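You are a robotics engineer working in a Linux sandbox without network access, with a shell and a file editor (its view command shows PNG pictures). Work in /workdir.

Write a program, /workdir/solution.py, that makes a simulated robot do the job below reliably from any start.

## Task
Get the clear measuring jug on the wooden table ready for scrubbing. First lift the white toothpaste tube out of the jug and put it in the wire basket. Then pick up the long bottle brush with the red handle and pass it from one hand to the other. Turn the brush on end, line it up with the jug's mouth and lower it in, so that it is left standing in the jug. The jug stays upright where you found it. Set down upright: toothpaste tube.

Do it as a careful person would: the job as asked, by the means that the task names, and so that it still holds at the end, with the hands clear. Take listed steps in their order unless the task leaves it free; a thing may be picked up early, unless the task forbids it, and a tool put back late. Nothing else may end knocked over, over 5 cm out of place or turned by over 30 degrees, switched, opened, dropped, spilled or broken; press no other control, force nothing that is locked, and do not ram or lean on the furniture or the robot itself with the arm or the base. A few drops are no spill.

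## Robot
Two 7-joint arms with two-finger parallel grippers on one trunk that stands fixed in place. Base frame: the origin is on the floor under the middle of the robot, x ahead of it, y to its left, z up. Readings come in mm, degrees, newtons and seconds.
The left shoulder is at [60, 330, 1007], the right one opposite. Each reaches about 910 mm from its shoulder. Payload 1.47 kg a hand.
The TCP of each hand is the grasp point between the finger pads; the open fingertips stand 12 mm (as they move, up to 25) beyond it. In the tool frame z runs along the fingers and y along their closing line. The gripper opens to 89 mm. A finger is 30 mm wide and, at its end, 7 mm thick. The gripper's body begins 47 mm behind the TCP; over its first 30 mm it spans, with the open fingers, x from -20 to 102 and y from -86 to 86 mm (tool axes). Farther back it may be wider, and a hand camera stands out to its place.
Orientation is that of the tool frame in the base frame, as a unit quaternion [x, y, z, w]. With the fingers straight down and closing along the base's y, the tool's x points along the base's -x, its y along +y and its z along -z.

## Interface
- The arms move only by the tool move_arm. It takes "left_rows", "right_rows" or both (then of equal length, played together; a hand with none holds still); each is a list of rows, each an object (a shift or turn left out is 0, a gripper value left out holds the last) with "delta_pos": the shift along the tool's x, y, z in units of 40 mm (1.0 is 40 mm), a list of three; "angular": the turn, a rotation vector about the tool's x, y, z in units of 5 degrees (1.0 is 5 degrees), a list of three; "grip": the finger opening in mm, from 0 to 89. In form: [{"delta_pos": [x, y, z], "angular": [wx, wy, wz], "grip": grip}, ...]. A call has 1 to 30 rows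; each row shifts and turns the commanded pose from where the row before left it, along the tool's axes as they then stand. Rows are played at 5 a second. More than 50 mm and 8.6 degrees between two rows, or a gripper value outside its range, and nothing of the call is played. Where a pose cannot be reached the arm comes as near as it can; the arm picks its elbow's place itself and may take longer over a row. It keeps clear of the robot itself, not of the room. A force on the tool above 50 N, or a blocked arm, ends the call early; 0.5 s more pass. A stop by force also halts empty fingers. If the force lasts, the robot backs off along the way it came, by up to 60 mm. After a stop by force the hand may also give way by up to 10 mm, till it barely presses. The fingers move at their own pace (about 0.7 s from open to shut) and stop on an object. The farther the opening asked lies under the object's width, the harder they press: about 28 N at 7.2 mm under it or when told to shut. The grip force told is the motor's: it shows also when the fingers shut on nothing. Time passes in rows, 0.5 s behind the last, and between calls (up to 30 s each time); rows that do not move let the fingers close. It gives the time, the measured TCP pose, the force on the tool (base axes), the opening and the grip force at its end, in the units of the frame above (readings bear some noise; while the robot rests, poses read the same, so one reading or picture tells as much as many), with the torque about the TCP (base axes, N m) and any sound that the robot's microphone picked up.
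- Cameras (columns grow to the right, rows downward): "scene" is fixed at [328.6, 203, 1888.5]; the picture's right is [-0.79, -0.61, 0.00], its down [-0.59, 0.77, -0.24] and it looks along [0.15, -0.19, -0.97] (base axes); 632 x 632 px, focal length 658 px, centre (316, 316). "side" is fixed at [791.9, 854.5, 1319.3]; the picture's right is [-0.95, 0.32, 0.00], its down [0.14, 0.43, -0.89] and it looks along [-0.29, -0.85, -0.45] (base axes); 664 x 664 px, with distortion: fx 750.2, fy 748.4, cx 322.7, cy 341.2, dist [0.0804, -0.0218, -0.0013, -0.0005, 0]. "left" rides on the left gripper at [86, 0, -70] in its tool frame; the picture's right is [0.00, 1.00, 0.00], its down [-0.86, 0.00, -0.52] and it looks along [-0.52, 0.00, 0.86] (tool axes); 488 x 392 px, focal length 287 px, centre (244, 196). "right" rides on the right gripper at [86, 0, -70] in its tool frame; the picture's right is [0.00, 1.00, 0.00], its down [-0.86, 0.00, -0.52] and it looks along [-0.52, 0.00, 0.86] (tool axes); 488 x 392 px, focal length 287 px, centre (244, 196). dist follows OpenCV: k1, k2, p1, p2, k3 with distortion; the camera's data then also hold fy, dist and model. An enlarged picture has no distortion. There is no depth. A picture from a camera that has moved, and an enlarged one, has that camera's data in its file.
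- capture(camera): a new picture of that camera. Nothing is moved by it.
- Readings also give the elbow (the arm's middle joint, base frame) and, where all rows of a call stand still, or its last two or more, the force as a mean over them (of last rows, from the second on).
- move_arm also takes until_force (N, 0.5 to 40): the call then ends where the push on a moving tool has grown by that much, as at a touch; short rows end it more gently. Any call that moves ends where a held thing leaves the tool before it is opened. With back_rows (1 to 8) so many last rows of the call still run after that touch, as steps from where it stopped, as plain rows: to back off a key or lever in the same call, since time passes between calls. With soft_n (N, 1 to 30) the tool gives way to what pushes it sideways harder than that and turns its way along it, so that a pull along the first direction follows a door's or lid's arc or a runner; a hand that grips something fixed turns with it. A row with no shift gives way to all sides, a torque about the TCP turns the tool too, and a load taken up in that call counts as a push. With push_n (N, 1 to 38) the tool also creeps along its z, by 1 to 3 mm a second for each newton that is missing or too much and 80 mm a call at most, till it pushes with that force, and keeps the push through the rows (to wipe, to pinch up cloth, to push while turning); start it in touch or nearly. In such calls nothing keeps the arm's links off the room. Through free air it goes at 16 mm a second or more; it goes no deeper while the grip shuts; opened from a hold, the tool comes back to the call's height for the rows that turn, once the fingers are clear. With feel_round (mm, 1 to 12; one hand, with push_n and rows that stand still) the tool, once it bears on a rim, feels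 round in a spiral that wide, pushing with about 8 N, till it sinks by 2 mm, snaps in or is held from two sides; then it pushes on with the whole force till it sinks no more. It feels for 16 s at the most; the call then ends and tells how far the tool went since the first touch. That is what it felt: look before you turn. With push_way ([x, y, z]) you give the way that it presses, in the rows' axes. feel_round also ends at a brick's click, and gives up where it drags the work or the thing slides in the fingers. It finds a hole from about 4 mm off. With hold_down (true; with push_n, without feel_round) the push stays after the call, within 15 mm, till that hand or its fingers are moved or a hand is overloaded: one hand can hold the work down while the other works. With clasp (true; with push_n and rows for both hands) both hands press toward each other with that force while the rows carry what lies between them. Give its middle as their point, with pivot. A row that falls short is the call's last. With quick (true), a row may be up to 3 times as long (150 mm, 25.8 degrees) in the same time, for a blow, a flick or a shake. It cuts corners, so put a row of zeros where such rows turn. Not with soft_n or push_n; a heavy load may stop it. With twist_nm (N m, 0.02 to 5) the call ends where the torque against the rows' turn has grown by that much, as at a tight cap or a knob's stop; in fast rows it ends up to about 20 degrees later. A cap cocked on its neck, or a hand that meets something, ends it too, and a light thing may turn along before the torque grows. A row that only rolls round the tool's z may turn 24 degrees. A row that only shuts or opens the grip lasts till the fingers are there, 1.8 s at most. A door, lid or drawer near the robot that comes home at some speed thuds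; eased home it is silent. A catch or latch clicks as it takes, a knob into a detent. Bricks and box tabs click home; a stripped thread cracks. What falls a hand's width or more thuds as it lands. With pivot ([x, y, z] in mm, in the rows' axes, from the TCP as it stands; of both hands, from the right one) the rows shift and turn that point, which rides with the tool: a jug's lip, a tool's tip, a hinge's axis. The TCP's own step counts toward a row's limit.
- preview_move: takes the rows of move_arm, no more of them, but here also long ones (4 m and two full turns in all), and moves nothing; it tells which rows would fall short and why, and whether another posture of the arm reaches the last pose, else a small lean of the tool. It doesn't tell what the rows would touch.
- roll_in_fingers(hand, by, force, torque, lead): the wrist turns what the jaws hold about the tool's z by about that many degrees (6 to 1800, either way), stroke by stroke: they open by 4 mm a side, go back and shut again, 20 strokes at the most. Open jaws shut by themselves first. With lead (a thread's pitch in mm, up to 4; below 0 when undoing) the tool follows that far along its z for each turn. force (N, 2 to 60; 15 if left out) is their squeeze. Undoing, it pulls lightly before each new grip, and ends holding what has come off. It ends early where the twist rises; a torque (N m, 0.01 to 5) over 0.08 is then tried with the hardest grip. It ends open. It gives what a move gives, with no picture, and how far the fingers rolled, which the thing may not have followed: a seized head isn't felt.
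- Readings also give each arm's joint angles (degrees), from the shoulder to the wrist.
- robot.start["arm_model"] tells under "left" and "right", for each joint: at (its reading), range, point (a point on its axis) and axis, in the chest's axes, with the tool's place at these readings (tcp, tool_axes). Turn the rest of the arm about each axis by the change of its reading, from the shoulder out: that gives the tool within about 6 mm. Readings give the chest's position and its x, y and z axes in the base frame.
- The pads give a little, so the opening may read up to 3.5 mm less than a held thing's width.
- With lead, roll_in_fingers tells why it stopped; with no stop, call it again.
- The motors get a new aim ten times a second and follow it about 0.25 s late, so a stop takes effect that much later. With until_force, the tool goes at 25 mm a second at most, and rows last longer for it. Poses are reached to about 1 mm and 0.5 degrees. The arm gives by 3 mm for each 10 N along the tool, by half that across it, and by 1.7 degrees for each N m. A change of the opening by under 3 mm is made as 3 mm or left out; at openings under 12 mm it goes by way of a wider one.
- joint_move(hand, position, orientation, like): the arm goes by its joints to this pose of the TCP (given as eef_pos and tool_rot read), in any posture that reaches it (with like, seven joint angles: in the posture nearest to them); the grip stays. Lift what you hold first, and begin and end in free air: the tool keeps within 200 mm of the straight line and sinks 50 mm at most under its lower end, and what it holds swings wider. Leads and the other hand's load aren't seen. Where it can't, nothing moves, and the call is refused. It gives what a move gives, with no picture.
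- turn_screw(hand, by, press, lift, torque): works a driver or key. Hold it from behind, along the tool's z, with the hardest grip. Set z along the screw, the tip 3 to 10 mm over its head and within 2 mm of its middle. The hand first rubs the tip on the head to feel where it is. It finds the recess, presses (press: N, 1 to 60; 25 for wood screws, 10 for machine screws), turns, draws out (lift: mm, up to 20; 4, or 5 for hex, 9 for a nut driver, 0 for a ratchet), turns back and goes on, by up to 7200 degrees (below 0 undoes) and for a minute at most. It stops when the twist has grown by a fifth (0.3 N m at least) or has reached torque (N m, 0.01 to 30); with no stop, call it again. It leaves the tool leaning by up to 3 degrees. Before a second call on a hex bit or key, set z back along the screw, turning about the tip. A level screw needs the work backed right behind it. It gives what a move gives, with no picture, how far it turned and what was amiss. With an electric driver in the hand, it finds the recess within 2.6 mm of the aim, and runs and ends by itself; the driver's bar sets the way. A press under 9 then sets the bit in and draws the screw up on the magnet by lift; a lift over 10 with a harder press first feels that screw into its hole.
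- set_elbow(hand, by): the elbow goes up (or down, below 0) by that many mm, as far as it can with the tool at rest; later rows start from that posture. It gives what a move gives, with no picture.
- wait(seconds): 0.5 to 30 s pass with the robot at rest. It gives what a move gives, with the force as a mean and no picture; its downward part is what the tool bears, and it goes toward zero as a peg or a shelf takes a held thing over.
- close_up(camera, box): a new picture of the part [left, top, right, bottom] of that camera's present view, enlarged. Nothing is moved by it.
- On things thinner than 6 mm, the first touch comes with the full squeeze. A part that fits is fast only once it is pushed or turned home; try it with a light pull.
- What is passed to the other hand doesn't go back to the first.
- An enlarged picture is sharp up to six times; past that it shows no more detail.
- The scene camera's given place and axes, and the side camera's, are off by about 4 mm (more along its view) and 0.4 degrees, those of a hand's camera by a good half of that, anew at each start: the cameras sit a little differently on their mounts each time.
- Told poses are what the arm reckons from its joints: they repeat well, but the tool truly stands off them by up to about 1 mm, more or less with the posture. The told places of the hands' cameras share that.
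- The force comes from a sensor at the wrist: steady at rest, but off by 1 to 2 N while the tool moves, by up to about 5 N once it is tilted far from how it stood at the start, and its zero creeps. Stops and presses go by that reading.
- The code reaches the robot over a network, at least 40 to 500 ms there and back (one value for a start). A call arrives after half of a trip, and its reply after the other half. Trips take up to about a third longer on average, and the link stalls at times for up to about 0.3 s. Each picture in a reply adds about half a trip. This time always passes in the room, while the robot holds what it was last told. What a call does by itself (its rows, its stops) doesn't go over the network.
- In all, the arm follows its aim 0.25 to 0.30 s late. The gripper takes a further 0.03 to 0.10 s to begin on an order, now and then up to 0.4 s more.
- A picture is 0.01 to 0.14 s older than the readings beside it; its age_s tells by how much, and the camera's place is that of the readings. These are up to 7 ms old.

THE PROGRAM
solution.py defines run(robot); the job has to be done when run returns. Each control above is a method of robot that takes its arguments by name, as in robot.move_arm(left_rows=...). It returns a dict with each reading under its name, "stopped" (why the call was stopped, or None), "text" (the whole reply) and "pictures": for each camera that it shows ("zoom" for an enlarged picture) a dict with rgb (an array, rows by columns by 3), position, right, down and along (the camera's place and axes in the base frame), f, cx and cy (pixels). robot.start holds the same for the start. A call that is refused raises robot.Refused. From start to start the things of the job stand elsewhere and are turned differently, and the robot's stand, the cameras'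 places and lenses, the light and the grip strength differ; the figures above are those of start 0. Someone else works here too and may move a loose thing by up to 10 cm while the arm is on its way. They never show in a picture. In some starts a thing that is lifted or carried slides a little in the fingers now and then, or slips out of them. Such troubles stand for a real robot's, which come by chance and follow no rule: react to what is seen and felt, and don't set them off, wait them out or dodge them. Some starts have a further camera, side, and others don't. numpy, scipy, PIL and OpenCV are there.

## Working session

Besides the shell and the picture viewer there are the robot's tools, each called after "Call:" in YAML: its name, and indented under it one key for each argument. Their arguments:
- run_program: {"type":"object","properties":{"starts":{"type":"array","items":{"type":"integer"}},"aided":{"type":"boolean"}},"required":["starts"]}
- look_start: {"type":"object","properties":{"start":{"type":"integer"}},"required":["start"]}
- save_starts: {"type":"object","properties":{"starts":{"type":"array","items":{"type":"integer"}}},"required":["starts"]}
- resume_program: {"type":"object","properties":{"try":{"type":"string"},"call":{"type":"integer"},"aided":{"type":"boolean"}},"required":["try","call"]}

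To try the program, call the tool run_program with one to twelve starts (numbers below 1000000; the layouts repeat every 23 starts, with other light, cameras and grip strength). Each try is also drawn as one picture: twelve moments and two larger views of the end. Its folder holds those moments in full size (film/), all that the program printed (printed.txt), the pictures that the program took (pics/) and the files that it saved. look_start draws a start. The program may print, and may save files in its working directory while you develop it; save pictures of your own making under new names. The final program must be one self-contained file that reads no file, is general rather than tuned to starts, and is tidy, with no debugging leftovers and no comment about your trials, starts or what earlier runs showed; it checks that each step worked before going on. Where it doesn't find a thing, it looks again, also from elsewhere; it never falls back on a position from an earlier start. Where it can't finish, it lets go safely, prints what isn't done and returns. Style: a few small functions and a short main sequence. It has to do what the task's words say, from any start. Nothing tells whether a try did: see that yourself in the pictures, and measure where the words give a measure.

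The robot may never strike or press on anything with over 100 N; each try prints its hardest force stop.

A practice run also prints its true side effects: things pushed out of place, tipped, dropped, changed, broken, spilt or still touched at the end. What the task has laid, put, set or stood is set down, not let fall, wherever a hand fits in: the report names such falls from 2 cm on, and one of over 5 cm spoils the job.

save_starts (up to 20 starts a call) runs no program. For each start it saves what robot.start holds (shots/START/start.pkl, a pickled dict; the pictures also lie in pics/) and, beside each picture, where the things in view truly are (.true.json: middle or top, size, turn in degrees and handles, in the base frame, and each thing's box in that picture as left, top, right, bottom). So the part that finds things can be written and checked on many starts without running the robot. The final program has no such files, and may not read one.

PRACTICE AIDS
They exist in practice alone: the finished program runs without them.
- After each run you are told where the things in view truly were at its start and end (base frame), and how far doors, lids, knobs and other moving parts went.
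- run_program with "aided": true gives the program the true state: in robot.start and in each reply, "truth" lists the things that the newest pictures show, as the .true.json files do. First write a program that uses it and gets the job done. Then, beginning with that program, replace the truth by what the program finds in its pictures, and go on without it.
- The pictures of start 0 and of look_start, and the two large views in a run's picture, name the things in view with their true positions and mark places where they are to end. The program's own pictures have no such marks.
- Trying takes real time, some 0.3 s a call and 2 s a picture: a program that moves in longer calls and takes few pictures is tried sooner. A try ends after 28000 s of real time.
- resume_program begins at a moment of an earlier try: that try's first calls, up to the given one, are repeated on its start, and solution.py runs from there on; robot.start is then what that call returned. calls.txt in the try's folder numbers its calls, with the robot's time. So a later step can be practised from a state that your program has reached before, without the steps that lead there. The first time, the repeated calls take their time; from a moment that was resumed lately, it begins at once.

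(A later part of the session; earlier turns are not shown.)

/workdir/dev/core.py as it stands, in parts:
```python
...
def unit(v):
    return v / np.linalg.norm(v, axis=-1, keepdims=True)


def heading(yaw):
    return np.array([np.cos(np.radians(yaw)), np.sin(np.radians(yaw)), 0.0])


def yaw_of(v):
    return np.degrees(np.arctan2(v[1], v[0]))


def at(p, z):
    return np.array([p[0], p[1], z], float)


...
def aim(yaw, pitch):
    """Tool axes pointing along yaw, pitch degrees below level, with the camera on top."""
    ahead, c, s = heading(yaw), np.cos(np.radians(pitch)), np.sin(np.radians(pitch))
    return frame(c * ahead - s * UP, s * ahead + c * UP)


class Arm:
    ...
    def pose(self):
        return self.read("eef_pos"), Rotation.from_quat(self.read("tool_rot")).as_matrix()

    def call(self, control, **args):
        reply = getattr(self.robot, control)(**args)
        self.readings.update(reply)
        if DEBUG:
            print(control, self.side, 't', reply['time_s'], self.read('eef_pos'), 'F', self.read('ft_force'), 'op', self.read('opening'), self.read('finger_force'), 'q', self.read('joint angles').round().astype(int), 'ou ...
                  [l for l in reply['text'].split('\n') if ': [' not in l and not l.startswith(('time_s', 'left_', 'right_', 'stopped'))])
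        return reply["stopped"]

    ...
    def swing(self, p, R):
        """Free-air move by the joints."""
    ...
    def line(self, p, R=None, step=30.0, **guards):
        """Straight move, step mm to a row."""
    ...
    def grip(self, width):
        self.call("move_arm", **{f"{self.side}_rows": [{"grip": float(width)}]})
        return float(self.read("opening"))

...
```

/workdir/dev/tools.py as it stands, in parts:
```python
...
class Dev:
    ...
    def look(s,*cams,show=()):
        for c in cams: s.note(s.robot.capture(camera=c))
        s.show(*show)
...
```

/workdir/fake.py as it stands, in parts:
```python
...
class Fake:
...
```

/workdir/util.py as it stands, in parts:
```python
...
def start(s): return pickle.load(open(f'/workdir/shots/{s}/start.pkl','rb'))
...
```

```bash
cd /workdir && ls -la . dev runs && cat dev/core.py
```

```text
.:
total 92
drwxr-xr-x  8 agent agent  4096 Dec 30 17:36 .
drwxr-xr-x 22 root  root   4096 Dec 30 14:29 ..
drwxr-xr-x  2 agent agent  4096 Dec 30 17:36 dev
-rwxr-xr-x  1 agent agent   185 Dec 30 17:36 ev.sh
-rw-r--r--  1 agent agent   162 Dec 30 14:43 fake.py
-rw-r--r--  1 agent agent  1704 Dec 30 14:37 kin.py
-rw-r--r--  1 agent agent   796 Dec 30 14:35 mont.py
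drwxr-xr-x  2 agent agent  4096 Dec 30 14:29 pics
drwxr-xr-x 20 agent agent  4096 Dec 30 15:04 runs
drwxr-xr-x 34 agent agent  4096 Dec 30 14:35 shots
-rw-r--r--  1 agent agent 12572 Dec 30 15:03 solution.py
drwxr-xr-x  3 agent agent  4096 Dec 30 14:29 start0
-rw-r--r--  1 agent agent   710 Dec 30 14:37 t1.py
-rw-r--r--  1 agent agent   777 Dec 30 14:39 t2.py
-rw-r--r--  1 agent agent  1654 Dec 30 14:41 t3.py
-rw-r--r--  1 agent agent   833 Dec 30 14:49 t4.py
-rw-r--r--  1 agent agent   673 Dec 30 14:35 tab.py
-rw-r--r--  1 agent agent  1347 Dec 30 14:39 util.py
drwxr-xr-x  2 agent agent  4096 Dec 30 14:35 v

dev:
total 48
drwxr-xr-x 2 agent agent 4096 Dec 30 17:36 .
drwxr-xr-x 8 agent agent 4096 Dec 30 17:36 ..
-rw-r--r-- 1 agent agent 1198 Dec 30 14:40 arm.py
-rw-r--r-- 1 agent agent 3112 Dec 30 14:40 base.py
-rw-r--r-- 1 agent agent 5576 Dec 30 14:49 core.py
-rw-r--r-- 1 agent agent 1542 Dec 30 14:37 e1.py
-rw-r--r-- 1 agent agent 1332 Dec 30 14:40 e2.py
-rw-r--r-- 1 agent agent 5967 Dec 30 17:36 e3.py
-rw-r--r-- 1 agent agent 1062 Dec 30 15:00 e4.py
-rw-r--r-- 1 agent agent 1006 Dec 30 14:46 tools.py

runs:
total 80
drwxr-xr-x 20 agent agent 4096 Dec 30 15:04 .
drwxr-xr-x  8 agent agent 4096 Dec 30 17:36 ..
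drwxr-xr-x  4 agent agent 4096 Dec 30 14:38 003_start0
drwxr-xr-x  4 agent agent 4096 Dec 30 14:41 004_start1
drwxr-xr-x  4 agent agent 4096 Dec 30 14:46 005_start0
drwxr-xr-x  4 agent agent 4096 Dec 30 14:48 006_start0
drwxr-xr-x  4 agent agent 4096 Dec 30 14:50 007_start0
drwxr-xr-x  4 agent agent 4096 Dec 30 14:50 007_start1
drwxr-xr-x  4 agent agent 4096 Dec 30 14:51 008_start1
drwxr-xr-x  4 agent agent 4096 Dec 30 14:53 009_start1
drwxr-xr-x  4 agent agent 4096 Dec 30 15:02 010_start1
drwxr-xr-x  4 agent agent 4096 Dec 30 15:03 010_start11
drwxr-xr-x  4 agent agent 4096 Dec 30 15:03 010_start16
drwxr-xr-x  4 agent agent 4096 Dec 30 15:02 010_start8
drwxr-xr-x  4 agent agent 4096 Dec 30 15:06 011_start0
drwxr-xr-x  4 agent agent 4096 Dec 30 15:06 011_start1
drwxr-xr-x  4 agent agent 4096 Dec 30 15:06 011_start2
drwxr-xr-x  4 agent agent 4096 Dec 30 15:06 011_start3
drwxr-xr-x  4 agent agent 4096 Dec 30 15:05 011_start4
drwxr-xr-x  4 agent agent 4096 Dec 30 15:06 011_start5
import cv2
import numpy as np
from scipy.optimize import least_squares
from scipy.spatial.transform import Rotation

UP = np.array([0.0, 0.0, 1.0])
TABLE = 750.0
OUTBOARD = 120.0


class Trouble(Exception):
    """A step did not work."""


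def unit(v):
    return v / np.linalg.norm(v, axis=-1, keepdims=True)


def heading(yaw):
    return np.array([np.cos(np.radians(yaw)), np.sin(np.radians(yaw)), 0.0])


def yaw_of(v):
    return np.degrees(np.arctan2(v[1], v[0]))


def at(p, z):
    return np.array([p[0], p[1], z], float)


def turn(axis, degrees):
    return Rotation.from_rotvec(np.radians(degrees) * unit(np.asarray(axis, float))).as_matrix()


def frame(z, x):
    """Tool axes with the fingers along z and the camera on the side of x."""
    z = unit(z)
    x = unit(x - (x @ z) * z)
    return np.column_stack([x, np.cross(z, x), z])


def aim(yaw, pitch):
    """Tool axes pointing along yaw, pitch degrees below level, with the camera on top."""
    ahead, c, s = heading(yaw), np.cos(np.radians(pitch)), np.sin(np.radians(pitch))
    return frame(c * ahead - s * UP, s * ahead + c * UP)


class Arm:
    def __init__(self, robot, side, readings):
        self.robot, self.side, self.readings = robot, side, readings
        model = robot.start["arm_model"][side]
        chest = np.array(robot.start["chest position"])
        self.home, self.limits = np.array(model["at"]), np.array(model["range"])
        self.points, self.axes = np.array(model["point"]) + chest, unit(np.array(model["axis"]))
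        self.tool = np.array(model["tcp"]) + chest, Rotation.from_matrix(np.transpose(model["tool_axes"])).as_matrix()
        self.shoulder = self.points[0]
        self.outward = np.sign(self.shoulder[1])

    def read(self, name):
        return np.array(self.readings[f"{self.side}_{name}"], float)

    def pose(self):
        return self.read("eef_pos"), Rotation.from_quat(self.read("tool_rot")).as_matrix()

    def call(self, control, **args):
        reply = getattr(self.robot, control)(**args)
        self.readings.update(reply)
        if DEBUG:
            print(control, self.side, 't', reply['time_s'], self.read('eef_pos'), 'F', self.read('ft_force'), 'op', self.read('opening'), self.read('finger_force'), 'q', self.read('joint angles').round().astype(int), 'out %.0f' % self.forward(self.read('joint angles'))[2], reply['stopped'] or '',
                  [l for l in reply['text'].split('\n') if ': [' not in l and not l.startswith(('time_s', 'left_', 'right_', 'stopped'))])
        return reply["stopped"]

    def forward(self, q):
        """Tool position, tool axes and how far the elbow and forearm stand out beside the shoulder."""
        R, t, joints = np.eye(3), np.zeros(3), []
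        steps = Rotation.from_rotvec(self.axes * np.radians(q - self.home)[:, None]).as_matrix()
        for point, axis, step in zip(self.points, self.axes, steps):
            joints.append((R @ point + t, R @ axis))
            R, t = R @ step, R @ (point - step @ point) + t
        (elbow, hinge), (wrist, _) = joints[3], joints[4]
        side = (elbow - self.shoulder)[1] * self.outward + 90 * abs(hinge[1]) + 50
        return R @ self.tool[0] + t, R @ self.tool[1], side

    def posture(self, p, R, near=None):
        """Joint angles for a pose, elbow up and tucked in; None where it is out of reach."""
        near = self.read("joint angles") if near is None else near
        low, high = self.limits[:, 0] + 8, self.limits[:, 1] - 8
        low[3:6], high[4] = (35, -115, -75), 115

        def misfit(q):
            tcp, axes, side = self.forward(q)
            tilt = Rotation.from_matrix(axes @ R.T).as_rotvec()
            wide = max(0.0, side - OUTBOARD) if self.side == "right" else 0.0
            return np.r_[tcp - p, 250 * tilt, 0.1 * wide, 0.03 * q[2], 0.01 * q[4], 0.01 * (q - near)]

        swing = -self.outward * yaw_of(p - 200 * R[:, 2] - self.shoulder)
        seeds = [near] + [[swing, 0, 0, 100, 0, 50, roll] for roll in (-120, 0, 120)]
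        fits = [least_squares(misfit, np.clip(s, low, high), bounds=(low, high), max_nfev=40, ftol=1e-4) for s in seeds]
        best = min(fits, key=lambda fit: fit.cost)
        return best.x if np.linalg.norm(best.fun[:6]) < 2 else None

    def swing(self, p, R):
        """Free-air move by the joints."""
        q = self.posture(p, R)
        if q is None:
            raise Trouble(f"the {self.side} hand cannot reach {np.round(p)}")
        if DEBUG: print('   want', q.round())
        return self.call("joint_move", hand=self.side, position=p.tolist(),
                         orientation=Rotation.from_matrix(R).as_quat().tolist(), like=q.tolist())

    def line(self, p, R=None, step=30.0, **guards):
        """Straight move, step mm to a row."""
        p0, R0 = self.pose()
        spin = np.zeros(3) if R is None else Rotation.from_matrix(R0.T @ R).as_rotvec()
        n = int(max(np.linalg.norm(p - p0) / step, np.degrees(np.linalg.norm(spin)) / 6)) + 1
        rows = [{"delta_pos": (Rotation.from_rotvec(-spin * i / n).apply(R0.T @ (p - p0)) / n / 40).tolist(),
                 "angular": (np.degrees(spin) / n / 5).tolist()} for i in range(n)]
        for i in range(0, n, 30):
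            stopped = self.call("move_arm", **{f"{self.side}_rows": rows[i:i + 30]}, **guards)
            if stopped:
                return stopped

    def grip(self, width):
        self.call("move_arm", **{f"{self.side}_rows": [{"grip": float(width)}]})
        return float(self.read("opening"))

DEBUG = True
np.set_printoptions(precision=1, suppress=True, linewidth=250)
```

```bash
cd /workdir && cat dev/tools.py dev/e3.py && cat util.py mont.py fake.py ev.sh
```

```text
def project(cam,P):
    d=np.asarray(P,float)-cam['position'];z=d@cam['along']
    return np.stack([cam['cx']+cam['f']*(d@cam['right'])/z,cam['cy']+cam['f']*(d@cam['down'])/z],-1)
class Dev:
    def __init__(s,robot):
        s.robot=robot;s.T={};s.note(robot.start)
    def note(s,r):
        for t in r.get('truth') or []: s.T[t['name']]=t
        return r
    def look(s,*cams,show=()):
        for c in cams: s.note(s.robot.capture(camera=c))
        s.show(*show)
    def show(s,*names):
        for n in names: print('   TRUE', {k: v for k, v in s.T[n].items() if k not in ('box', 'size')})
    def zoom(s,c,P,rad,show=()):
        cam=s.note(s.robot.capture(camera=c))['pictures'][c]
        u=project(cam,P);d=np.dot(np.array(P)-cam['position'],cam['along']);k=rad*cam['f']/d
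        H,W=cam['rgb'].shape[:2]
        box=[max(0,u[0]-k),max(0,u[1]-k),min(W,u[0]+k),min(H,u[1]+k)]
        s.show(*show)
        return s.note(s.robot.close_up(camera=c,box=[int(b) for b in box]))['pictures']['zoom']

def run(robot):
    rd = dict(robot.start)
    L, Rr = Arm(robot, 'left', rd), Arm(robot, 'right', rd)
    D = Dev(robot); T = D.T; look = D.look
    side = ['side'] if 'side' in robot.start['pictures'] else []
    def held(arm, name):
        if arm.read('opening') < 10 or (name == 'toothpaste tube' and arm.read('opening') < 52):
            arm.call('wait', seconds=2)
            print('EVENT lost', name, arm.side, arm.pose()[0])
            look('scene', arm.side, *side, show=[name, 'measuring jug'])
            raise Trouble(name)
    def moved(name, before):
        now = np.array(T[name].get('centre', T[name].get('top')))
        if np.linalg.norm((now - before)[:2]) > 4: print('EVENT moved', name, before, now)
        return now
    def tube_job():
        look('right', 'scene')
        tube = np.array(T['toothpaste tube']['centre'])
        R = aim((T['toothpaste tube']['yaw'] + 180) % 180 - 90, 35); G = at(tube, 900)
        Rr.swing(G - 110 * R[:, 2] + 20 * UP, R); Rr.grip(72)
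        look('right')
        tube = moved('toothpaste tube', tube); G = at(tube, 900)
        Rr.line(G - 30 * R[:, 2] + 20 * UP, R)
        look('right')
        tube = moved('toothpaste tube', tube); G = at(tube, 900)
        Rr.line(G, R, step=12)
        Rr.grip(50)
        R = aim(yaw_of(G - Rr.shoulder) * 0.7, 35)
        Rr.line(at(G, 1095), R, step=20); held(Rr, 'toothpaste tube')
        look('right', 'scene', show=['toothpaste tube'])
        K0 = np.array(T['basket']['top']); y = yaw_of(K0 - Rr.shoulder); K = K0 + 20 * heading(y)
        R = aim(y, 35)
        Rr.swing(at(K, 1095), R); held(Rr, 'toothpaste tube')
        look('right', show=['toothpaste tube'])
        K = moved('basket', K0) + 20 * heading(y)
        Rr.line(at(K, 1095), R)
        Rr.line(at(K, 950), R, step=25); held(Rr, 'toothpaste tube')
        Rr.line(at(K, 890), R, step=3, until_force=2); held(Rr, 'toothpaste tube')
        Rr.grip(75)
        p = Rr.pose()[0]
        Rr.line(p + 60 * UP, R, step=15)
        look('right', show=['toothpaste tube'])
        Rr.line(at(p, 1080), R)
    def brush():
        b = T['bottle brush']; h = np.array(b['handles'][0]); d = unit(at(np.array(b['centre']) - h, 0))
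        return at(h + 20 * d, 775), d
    def brush_job():
        look('left', 'scene', show=['bottle brush'])
        G, d = brush(); B = np.array(T['bottle brush']['centre'])
        qs = [(L.posture(G, frame(-UP, s * d)), s) for s in (1, -1)]
        s = min((x for x in qs if x[0] is not None), key=lambda x: abs(x[0][6]))[1]
        R = frame(-UP, s * d)
        L.swing(at(G, 1000), R); L.grip(55)
        look('left'); B = moved('bottle brush', B); G, d = brush(); R = frame(-UP, s * d)
        L.line(at(G, 900), R)
        look('left'); B = moved('bottle brush', B); G, d = brush(); R = frame(-UP, s * d)
        L.line(at(G, 810), R, step=25)
        L.line(G, R, step=8)
        L.grip(0)
        L.line(at(G, 1030), R, step=25); held(L, 'bottle brush')
        look('left', show=['bottle brush'])
        d = heading(115); H = np.array([570, 90, 1020.]); n = heading(25)
        RL = frame(-UP - 0.36 * n, s * d)
        L.swing(H - 11 * RL[:, 2], RL); held(L, 'bottle brush')
        RR = frame(n + 0.27 * d - 0.2 * UP, -d)
        Rr.swing(H - 52 * d - 100 * RR[:, 2], RR); Rr.grip(60); held(L, 'bottle brush')
        look('left', 'right', show=['bottle brush'])
        b = T['bottle brush']; h = np.array(b['handles'][0]); d = unit(np.array(b['centre']) - h)
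        print('dir', d * 100, h - H)
        G = h - 32 * d
        RR = frame(n + 0.27 * d - 0.2 * UP, -d)
        Rr.line(G - 45 * RR[:, 2], RR); Rr.line(G + -6 * RR[:, 2], RR, step=12)
        Rr.grip(0)
        look('right', *side, show=['bottle brush'])
        L.grip(60)
        p, RL = L.pose(); L.line(p - 90 * RL[:, 2], step=20); held(Rr, 'bottle brush')
        L.swing(np.array([480, 450, 1200.]), aim(-40, 40))
        look('left', show=['bottle brush', 'measuring jug'])
        Rr.line(at(G, 1230)); held(Rr, 'bottle brush')
        def jug(): return np.array(T['measuring jug']['centre']) - 15 * heading(T['measuring jug']['yaw'])
        J = jug(); J0 = np.array(T['measuring jug']['centre'])
        y = yaw_of(J - Rr.shoulder); R = aim(y, 15)
        Rr.swing(at(J - 140 * heading(y), 1235), R); held(Rr, 'bottle brush')
        Rr.line(at(J, 1235), R); held(Rr, 'bottle brush')
        L.swing(at(J + 300 * heading(y + 100), 1050), aim(y - 80, -10))
        look('left', 'scene', show=['bottle brush', 'measuring jug'])
        moved('measuring jug', J0); J = jug()
        b = T['bottle brush']; h = np.array(b['handles'][0]); d = unit(np.array(b['centre']) - h)
        print('dir', d * 100)
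        Rr.line(at(J, 1235) - at(h + 200 * d - Rr.pose()[0], 0), R); J = Rr.pose()[0]
        Rr.line(at(J, 1100), R, step=15); held(Rr, 'bottle brush')
        Rr.line(at(J, 1030), R, step=3, until_force=1.5)
        look('left', show=['bottle brush', 'measuring jug'])
        Rr.grip(70)
        Rr.call('wait', seconds=1)
        look('left', show=['bottle brush', 'measuring jug'])
        Rr.line(Rr.pose()[0] - 100 * R[:, 2], R, step=15)
        Rr.call('wait', seconds=1)
        look('left', 'scene', show=['bottle brush', 'measuring jug', 'toothpaste tube'])
    L.swing(np.array([430, 330, 1200.]), aim(0, 60))
    Rr.swing(np.array([540, -110, 1250.]), aim(25, 60))
    for attempt in range(5):
        try:
            tube_job(); break
        except Trouble as e:
            print('TROUBLE', e)
            if T['toothpaste tube']['tilt'] > 6: print('EVENT tube tilted'); break
    for attempt in range(4):
        Rr.swing(np.array([500, -200, 1150.]), aim(20, 40))
        try:
            brush_job(); return
        except Trouble as e:
            print('TROUBLE', e)
        except robot.Refused as e:
            print('REFUSED', e); return

_run = run
def run(robot):
    try: _run(robot)
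    except Exception as e: print('EVENT crash', repr(e))
import numpy as np,cv2,json,pickle,glob
from mont import mont
def loadpic(path):
    c=json.load(open(path.replace('.png','.json')))
    c={k:(np.array(v) if isinstance(v,list) else v) for k,v in c.items()}
    c['rgb']=cv2.imread(path)[:,:,::-1].copy();return c
def start(s): return pickle.load(open(f'/workdir/shots/{s}/start.pkl','rb'))
def truth(s):
    T={}
    for f in glob.glob(f'/workdir/shots/{s}/pics/*.true.json'):
        for t in json.load(open(f))['things']: T[t['name']]=t
    return T
def project(cam,P):
    d=np.asarray(P,float)-cam['position'];z=d@cam['along']
    x=d@cam['right']/z;y=d@cam['down']/z
    if 'dist' in cam:
        k1,k2,p1,p2,k3=cam['dist'];r=x*x+y*y;s=1+r*(k1+r*(k2+r*k3))
        x,y=x*s+2*p1*x*y+p2*(r+2*x*x),y*s+p1*(r+2*y*y)+2*p2*x*y
    return np.stack([cam['cx']+cam['f']*x,cam['cy']+cam.get('fy',cam['f'])*y],-1)
def ray(cam,u,v):
    d=cam['along']+cam['right']*(u-cam['cx'])/cam['f']+cam['down']*(v-cam['cy'])/cam.get('fy',cam['f']);return d/np.linalg.norm(d)
def onz(cam,u,v,z):
    d=ray(cam,u,v);return cam['position']+d*(z-cam['position'][2])/d[2]
def ortho(cam,z,x0,x1,y0,y1,res):
    X,Y=np.meshgrid(np.arange(x1,x0,-res),np.arange(y1,y0,-res),indexing='ij')
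    u=project(cam,np.stack([X,Y,0*X+z],-1)).astype(np.float32)-0.5
    return cv2.remap(cam['rgb'],u[...,0],u[...,1],cv2.INTER_LINEAR)
import sys,cv2,numpy as np
def mont(files,cols,out,scale=1.0,labels=None):
    ims=[cv2.imread(f) if isinstance(f,str) else f for f in files]
    h=max(i.shape[0] for i in ims);w=max(i.shape[1] for i in ims)
    rows=(len(ims)+cols-1)//cols
    M=np.zeros((rows*h,cols*w,3),np.uint8)
    for k,i in enumerate(ims):
        i=i.copy()
        lab=labels[k] if labels else (files[k][-28:] if isinstance(files[k],str) else str(k))
        cv2.putText(i,str(lab),(4,16),0,0.5,(0,255,255),1)
        M[k//cols*h:k//cols*h+i.shape[0],k%cols*w:k%cols*w+i.shape[1]]=i
    if scale!=1: M=cv2.resize(M,None,fx=scale,fy=scale,interpolation=cv2.INTER_AREA if scale<1 else cv2.INTER_CUBIC)
    cv2.imwrite(out,M)
if __name__=='__main__':
    mont(sys.argv[4:],int(sys.argv[2]),sys.argv[1],float(sys.argv[3]))
import pickle,numpy as np
class Fake:
    class Refused(Exception): pass
    def __init__(s,n=0): s.start=pickle.load(open(f'/workdir/shots/{n}/start.pkl','rb'))
#!/bin/bash
for d in "$@"; do echo "== $d"; grep -A1 -E 'EVENT' $d/printed.txt | grep -v '^--' | sed -e "s/'name': //; s/'foot_top_z': \[[^]]*\],\? *//; s/\.0\b//g" | cut -c1-150; done
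```

```bash
cd /workdir && ls runs/011_start4 runs/011_start4/pics | head -80 && cat runs/011_start4/calls.txt && cat runs/011_start4/printed.txt | grep -v '^\.$' | tail -60
```

```text
runs/011_start4:
calls.txt
film
film.png
pics
printed.txt
solution.py

runs/011_start4/pics:
000_left.json
000_left.png
000_right.json
000_right.png
000_scene.json
000_scene.png
000_side.json
000_side.png
004_right.json
004_right.png
005_scene.json
005_scene.png
008_right.json
008_right.png
011_right.json
011_right.png
016_right.json
016_right.png
017_scene.json
017_scene.png
019_right.json
019_right.png
027_right.json
027_right.png
030_left.json
030_left.png
031_scene.json
031_scene.png
034_left.json
034_left.png
037_left.json
037_left.png
043_left.json
043_left.png
048_left.json
048_left.png
049_right.json
049_right.png
053_right.json
053_right.png
054_side.json
054_side.png
059_left.json
059_left.png
1 3.6 s joint_move
2 7.3 s joint_move
3 7.4 s capture
4 7.5 s capture
5 10.3 s joint_move
6 11.3 s move_arm
7 11.4 s capture
8 12.8 s move_arm
9 12.9 s capture
10 14.4 s move_arm
11 15.9 s move_arm
12 18.6 s move_arm
13 18.7 s capture
14 18.8 s capture
15 21.5 s joint_move
16 21.6 s capture
17 22.4 s move_arm
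18 24.2 s move_arm
19 27.6 s move_arm
20 28.6 s move_arm
21 30.3 s move_arm
22 30.4 s capture
23 32.1 s move_arm
24 33.5 s joint_move
25 33.5 s capture
26 33.7 s capture
27 35.9 s joint_move
28 37.1 s move_arm
29 37.2 s capture
30 38.7 s move_arm
31 38.8 s capture
32 40.3 s move_arm
33 41.9 s move_arm
34 43.1 s move_arm
35 46.0 s move_arm
36 46.0 s capture
37 47.6 s joint_move
38 50.9 s joint_move
39 52.0 s move_arm
40 52.0 s capture
41 52.2 s capture
42 53.3 s move_arm
43 54.7 s move_arm
44 55.9 s move_arm
45 56.0 s capture
46 56.2 s capture
47 57.4 s move_arm
48 58.9 s move_arm
49 61.6 s joint_move
50 61.7 s capture
51 64.0 s move_arm
   want [  1. -41.  -1. 125.  -1.  66.   1.]
joint_move left t 3.6 [ 429.9  330.2 1200.4] F [ 0.3  0.1 -0.1] op 88.7 0.0 q [  2 -41  -1 125  -1  66   1] out 145  []
   want [13. -9. 10. 91.  3. 68. -2.]
joint_move right t 7.3 [ 540.1 -109.5 1249.5] F [ 0.2  0.2 -0.1] op 88.7 0.0 q [15 -8  9 91  2 67 -2] out 123  []
   want [ 43.  35.  -6.  83. -64.  32.  88.]
joint_move right t 10.3 [690.2  93.7 982.8] F [ 0.1  0.3 -0.1] op 88.7 0.0 q [ 44  35  -6  83 -64  31  88] out -22  []
move_arm right t 11.3 [689.7  92.8 982.7] F [ 0.   0.4 -0.1] op 72.0 0.1 q [ 44  35  -6  84 -64  31  88] out -21  []
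move_arm right t 12.8 [755.8  92.6 937.9] F [ 0.5 -0.3 -0.2] op 72.0 0.2 q [ 39  50  -6  67 -60  30  82] out -35  []
move_arm right t 14.4 [780.5  92.8 900.6] F [0.6 0.4 0.2] op 72.0 0.0 q [ 37  58  -6  58 -59  28  81] out -38  []
move_arm right t 15.9 [779.9  93.  900. ] F [0.2 0.3 0. ] op 55.3 16.6 q [ 37  58  -6  58 -59  28  81] out -38  []
move_arm right t 18.6 [ 780.4   92.3 1094.2] F [-0.3  0.2 -1.8] op 55.3 16.3 q [ 21  45  19  58 -41  28  34] out 21  []
   TRUE {'name': 'toothpaste tube', 'centre': [780.0, 93.0, 1028.0], 'yaw': -69.0, 'tilt': 0, 'foot_top_z': [945.0, 1110.0]}
   want [ -9. -14.  15. 137.  21.   1. -16.]
joint_move right t 21.5 [ 612.5 -295.  1095.2] F [-0.1  0.7 -1.4] op 55.3 16.9 q [ -8 -14  14 138  18   1 -14] out 124  []
   TRUE {'name': 'toothpaste tube', 'centre': [613.0, -295.0, 1027.0], 'yaw': -87.0, 'tilt': 0, 'foot_top_z': [944.0, 1110.0]}
move_arm right t 22.4 [ 612.9 -294.8 1095. ] F [-0.1  0.5 -1.5] op 55.3 16.4 q [ -8 -14  14 138  18   1 -14] out 124  []
move_arm right t 24.2 [ 612.9 -294.1  948.9] F [ 0.   0.3 -2.1] op 55.3 17.3 q [ 36   6 -35 147  -9 -28  10] out 120  []
move_arm right t 27.6 [ 613.7 -293.7  915.6] F [ 0.   0.5 -0.6] op 55.6 17.3 q [ 33  13 -33 146 -12 -33  14] out 104 stopped in row 14 (right hand): the force on the tool changed by as much as was asked; the commanded pose now lies on the row's line, as far along as the tool got []
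move_arm right t 28.6 [ 613.7 -293.6  915.7] F [0.3 0.6 0. ] op 74.9 0.0 q [ 33  13 -33 146 -12 -33  14] out 104  []
move_arm right t 30.3 [ 613.4 -294.3  975.5] F [0.4 0.3 0.1] op 74.9 0.0 q [ 38   1 -35 146  -1 -22   1] out 134  []
   TRUE {'name': 'toothpaste tube', 'centre': [614.0, -292.0, 837.0], 'yaw': -87.0, 'tilt': 0, 'foot_top_z': [755.0, 920.0]}
move_arm right t 32.1 [ 613.9 -293.3 1079.5] F [ 0.2  0.4 -0.1] op 74.9 0.0 q [-12 -12  20 138  28  -1 -22] out 119  []
   want [ -1. -37.  15. 141.  29.  27. -25.]
joint_move right t 33.5 [ 499.7 -199.2 1150.7] F [ 0.7  0.8 -0.1] op 74.9 0.0 q [ -1 -37  15 141  29  27 -25] out 120  []
   TRUE {'name': 'bottle brush', 'centre': [557.0, 207.0, 782.0], 'yaw': 100.0, 'tilt': 0, 'foot_top_z': [750.0, 815.0], 'handles': [[574.0, 96.0, 763.0]]}
   want [ 21.  15.   3.  92.  -1.  73. -58.]
joint_move left t 35.9 [570.9 115.  999.9] F [ 0.6  0.  -0.2] op 88.7 0.1 q [ 19  16   4  92  -1  73 -57] out 87  []
move_arm left t 37.1 [571.  115.3 999.9] F [ 0.1  0.  -0.2] op 54.7 0.1 q [ 19  16   4  92  -1  73 -57] out 87  []
move_arm left t 38.7 [571.3 115.6 900.5] F [0.  0.  0.4] op 54.7 0.1 q [ 19  20   5 103  -2  57 -58] out 82  []
move_arm left t 40.3 [570.6 116.  810.2] F [0.3 0.  0.2] op 54.7 0.1 q [ 21  27   2 108  -2  45 -58] out 68  []
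move_arm left t 41.9 [570.5 115.8 774.1] F [ 0.1 -0.1  0.2] op 54.7 0.0 q [ 21  31   2 108  -2  41 -57] out 62  []
move_arm left t 43.1 [571.  115.2 775.3] F [0.4 0.  1.8] op 23.9 27.7 q [ 20  31   2 108  -2  41 -57] out 62  []
move_arm left t 46.0 [ 570.6  115.9 1030.1] F [ 0.3  0.  -0.9] op 23.9 27.6 q [ 19  15   4  87  -1  78 -58] out 87  []
   TRUE {'name': 'bottle brush', 'centre': [558.0, 207.0, 1037.0], 'yaw': 100.0, 'tilt': 0, 'foot_top_z': [1004.0, 1070.0], 'handles': [[574.0, 96.0, 1018.0]]}
   want [ 18.  33.   2.  61.  13. 101. -45.]
joint_move left t 47.6 [ 573.8   91.7 1029.8] F [ 0.2  0.  -0.6] op 23.9 28.2 q [ 16  33   4  61  12 100 -44] out 75  []
   want [ 21.   7.   6. 149. -15. -55.  98.]
joint_move right t 50.9 [ 516.8  -19.9 1038.9] F [0.5 0.4 0.1] op 74.9 0.1 q [ 19   7   9 149 -14 -55  98] out 93  []
move_arm right t 52.0 [ 517.   -20.2 1039. ] F [0.5 0.4 0. ] op 59.9 0.0 q [ 19   7   9 149 -14 -55  98] out 93  []
   TRUE {'name': 'bottle brush', 'centre': [537.0, 176.0, 1036.0], 'yaw': 116.0, 'tilt': 20, 'foot_top_z': [995.0, 1076.0], 'handles': [[578.0, 72.0, 1018.0]]}
dir [-36.2  91.8  15.9] [  8. -18.  -2.]
move_arm right t 53.3 [ 555.2   14.  1019.5] F [0.3 0.6 0.1] op 59.9 0.1 q [ 20  20  11 138 -10 -59 102] out 67  []
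move_arm right t 54.7 [ 584.5   39.2 1013.6] F [0.3 0.2 0.1] op 59.9 0.1 q [ 22  25  12 130  -8 -56 101] out 53  []
move_arm right t 55.9 [ 585.    38.5 1014.4] F [-0.2 -0.4  1.6] op 20.0 28.0 q [ 22  25  12 130  -8 -55 100] out 54  []
   TRUE {'name': 'bottle brush', 'centre': [539.0, 177.0, 1041.0], 'yaw': 115.0, 'tilt': 20, 'foot_top_z': [992.0, 1090.0], 'handles': [[578.0, 72.0, 1017.0]]}
move_arm left t 57.4 [ 573.7   91.7 1030.6] F [ 0.   0.1 -0.1] op 60.5 0.1 q [ 16  33   4  61  12 101 -44] out 74  []
move_arm left t 58.9 [ 589.8  100.  1081.3] F [-0.2 -0.1  0.1] op 60.5 0.0 q [ 16  51   5  22  11 121 -40] out 60  ['left hand out of reach, approached as far as the arm can: row 4 (row 4: the arm is stretched; short by 18.0 mm and 0.0 degrees)']
   want [-30. -21.  -8. 115.  47.  77. -84.]
joint_move left t 61.6 [ 479.9  449.6 1199.9] F [-0.1  0.4 -0.3] op 60.5 0.0 q [-27 -22 -10 116  46  76 -84] out 103  []
   TRUE {'name': 'bottle brush', 'centre': [540.0, 177.0, 1042.0], 'yaw': 115.0, 'tilt': 20, 'foot_top_z': [991.0, 1092.0], 'handles': [[578.0, 72.0, 1017.0]]}
   TRUE {'name': 'measuring jug', 'centre': [780.0, 78.0, 822.0], 'yaw': -90.0, 'tilt': 0, 'foot_top_z': [750.0, 895.0], 'handles': [[780.0, -2.0, 830.0]]}
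move_arm right t 64.0 [ 591.    41.3 1230.3] F [ 0.3  0.4 -1. ] op 20.0 27.8 q [ 11   2  16 117 -31 -23 129] out 103  []
   want [ 16.   9.   9. 102. -39.  -7.  36.]
REFUSED it found no way there; nothing moved
```

View /workdir/start0/pics/000_scene.png

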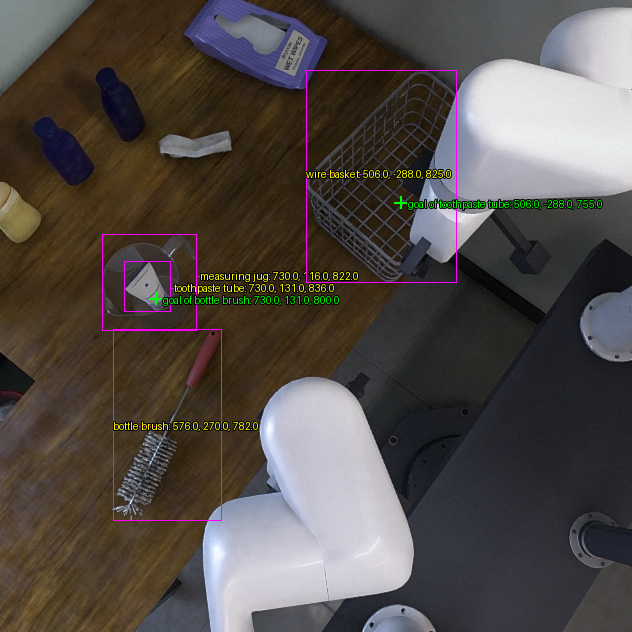

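View /workdir/start0/pics/000_side.png

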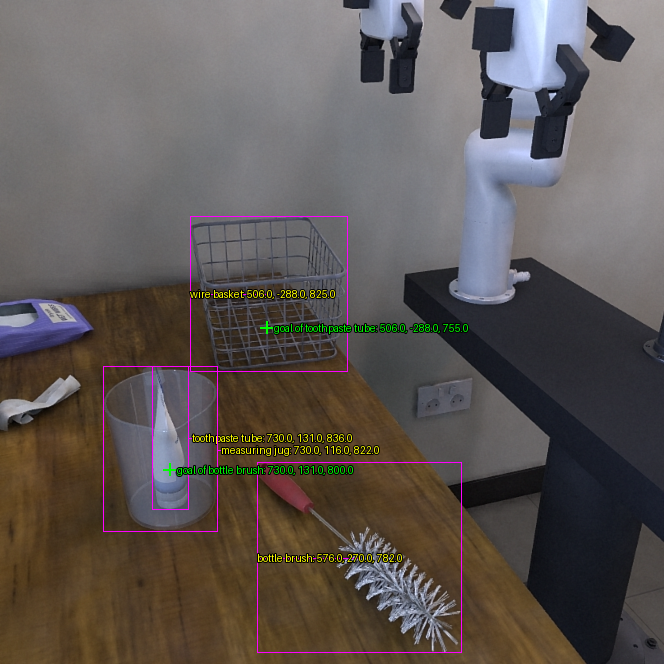

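```bash
cd /workdir && P=runs/011_start4/pics && python3 mont.py v/a.png 3 1 $P/034_left.png $P/037_left.png $P/043_left.png $P/048_left.png $P/049_right.png $P/053_right.png && python3 - <<'E'
from fake import Fake
import numpy as np
m=Fake(0).start['arm_model']['right']
for k,v in m.items(): print(k,v)
E
```

```text
at [43.04, -12.08, -5.64, 94.14, -1.24, 97.79, -142.62]
range [[-175.0, 175.0], [-116.0, 118.0], [-175.0, 175.0], [-3.0, 181.0], [-175.0, 175.0], [-95.0, 178.0], [-175.0, 175.0]]
point [[60.0, -330.0, 0.0], [60.0, -330.0, 0.0], [15.2, -371.9, 286.5], [56.0, -340.8, 297.4], [318.2, -142.6, 421.2], [318.2, -142.6, 421.2], [378.8, -96.4, 324.3]]
axis [[0.0, 0.0, 1.0], [-0.6826, 0.7308, 0.0], [-0.153, -0.1429, 0.9778], [-0.6091, 0.7929, 0.0206], [0.7872, 0.6012, 0.1372], [-0.6068, 0.7948, -0.0008], [0.0019, 0.0004, -1.0]]
slides [False, False, False, False, False, False, False]
tcp [379.1, -96.4, 174.5]
tool_axes [[-1.0, 0.0002, -0.0019], [0.0002, 1.0, 0.0004], [0.0019, 0.0004, -1.0]]
```

View /workdir/v/a.png

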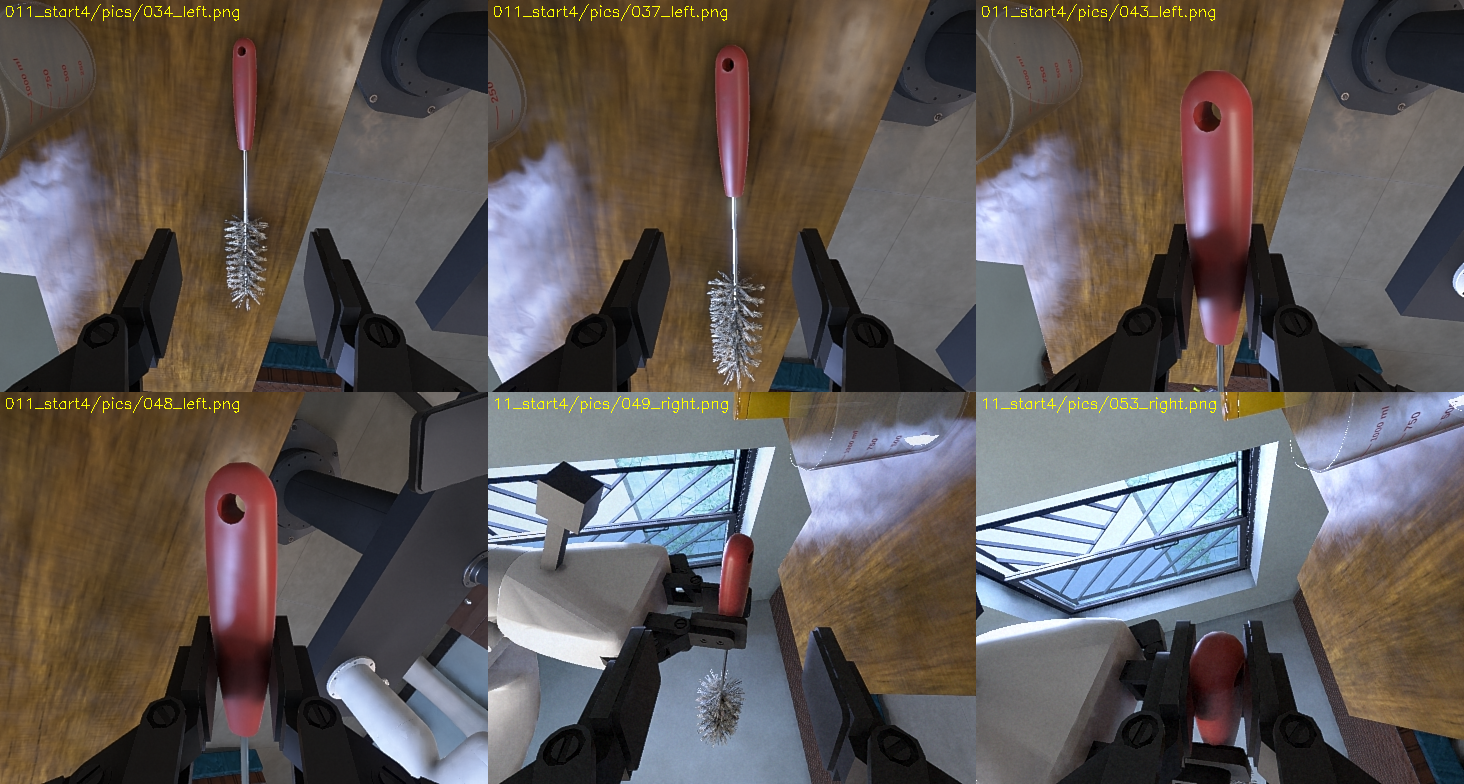

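```bash
cd /workdir && cat > dev/e5.py <<'E'

def run(robot):
    rd = dict(robot.start)
    L, Rr = Arm(robot, 'left', rd), Arm(robot, 'right', rd)
    D = Dev(robot); T = D.T; look = D.look
    look('scene', 'left', show=['bottle brush', 'measuring jug'])
    def jug(): return np.array(T['measuring jug']['centre']) - 15 * heading(T['measuring jug']['yaw'])
    J = jug()
    y = yaw_of(J - Rr.shoulder); R = aim(y, 15)
    Rr.line(at(J - 140 * heading(y), 1235), R)
    look('right', 'left', 'side', show=['bottle brush'])
    Rr.line(at(J, 1235), R)
    L.swing(at(J + 300 * heading(y + 120), 1100), aim(y - 60, -15))
    look('left', 'scene', 'right', show=['bottle brush', 'measuring jug'])
    b = T['bottle brush']; h = np.array(b['handles'][0]); d = unit(np.array(b['centre']) - h)
    print('dir', d * 100)
    Rr.line(at(J, 1235) - at(h + 200 * d - Rr.pose()[0], 0), R); J = Rr.pose()[0]
    Rr.line(at(J, 1100), R, step=15)
    look('left', 'right', show=['bottle brush', 'measuring jug'])
    Rr.line(at(J, 1030), R, step=3, until_force=1.5)
    look('left', 'side', show=['bottle brush', 'measuring jug'])
    Rr.grip(70)
    Rr.call('wait', seconds=1)
    look('left', 'side', 'right', show=['bottle brush', 'measuring jug'])
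    Rr.line(Rr.pose()[0] - 100 * R[:, 2], R, step=15)
    Rr.call('wait', seconds=1)
    look('left', 'scene', 'side', 'right', show=['bottle brush', 'measuring jug', 'toothpaste tube'])
E
cat dev/core.py dev/tools.py dev/e5.py > solution.py
```

```text
(no output)
```

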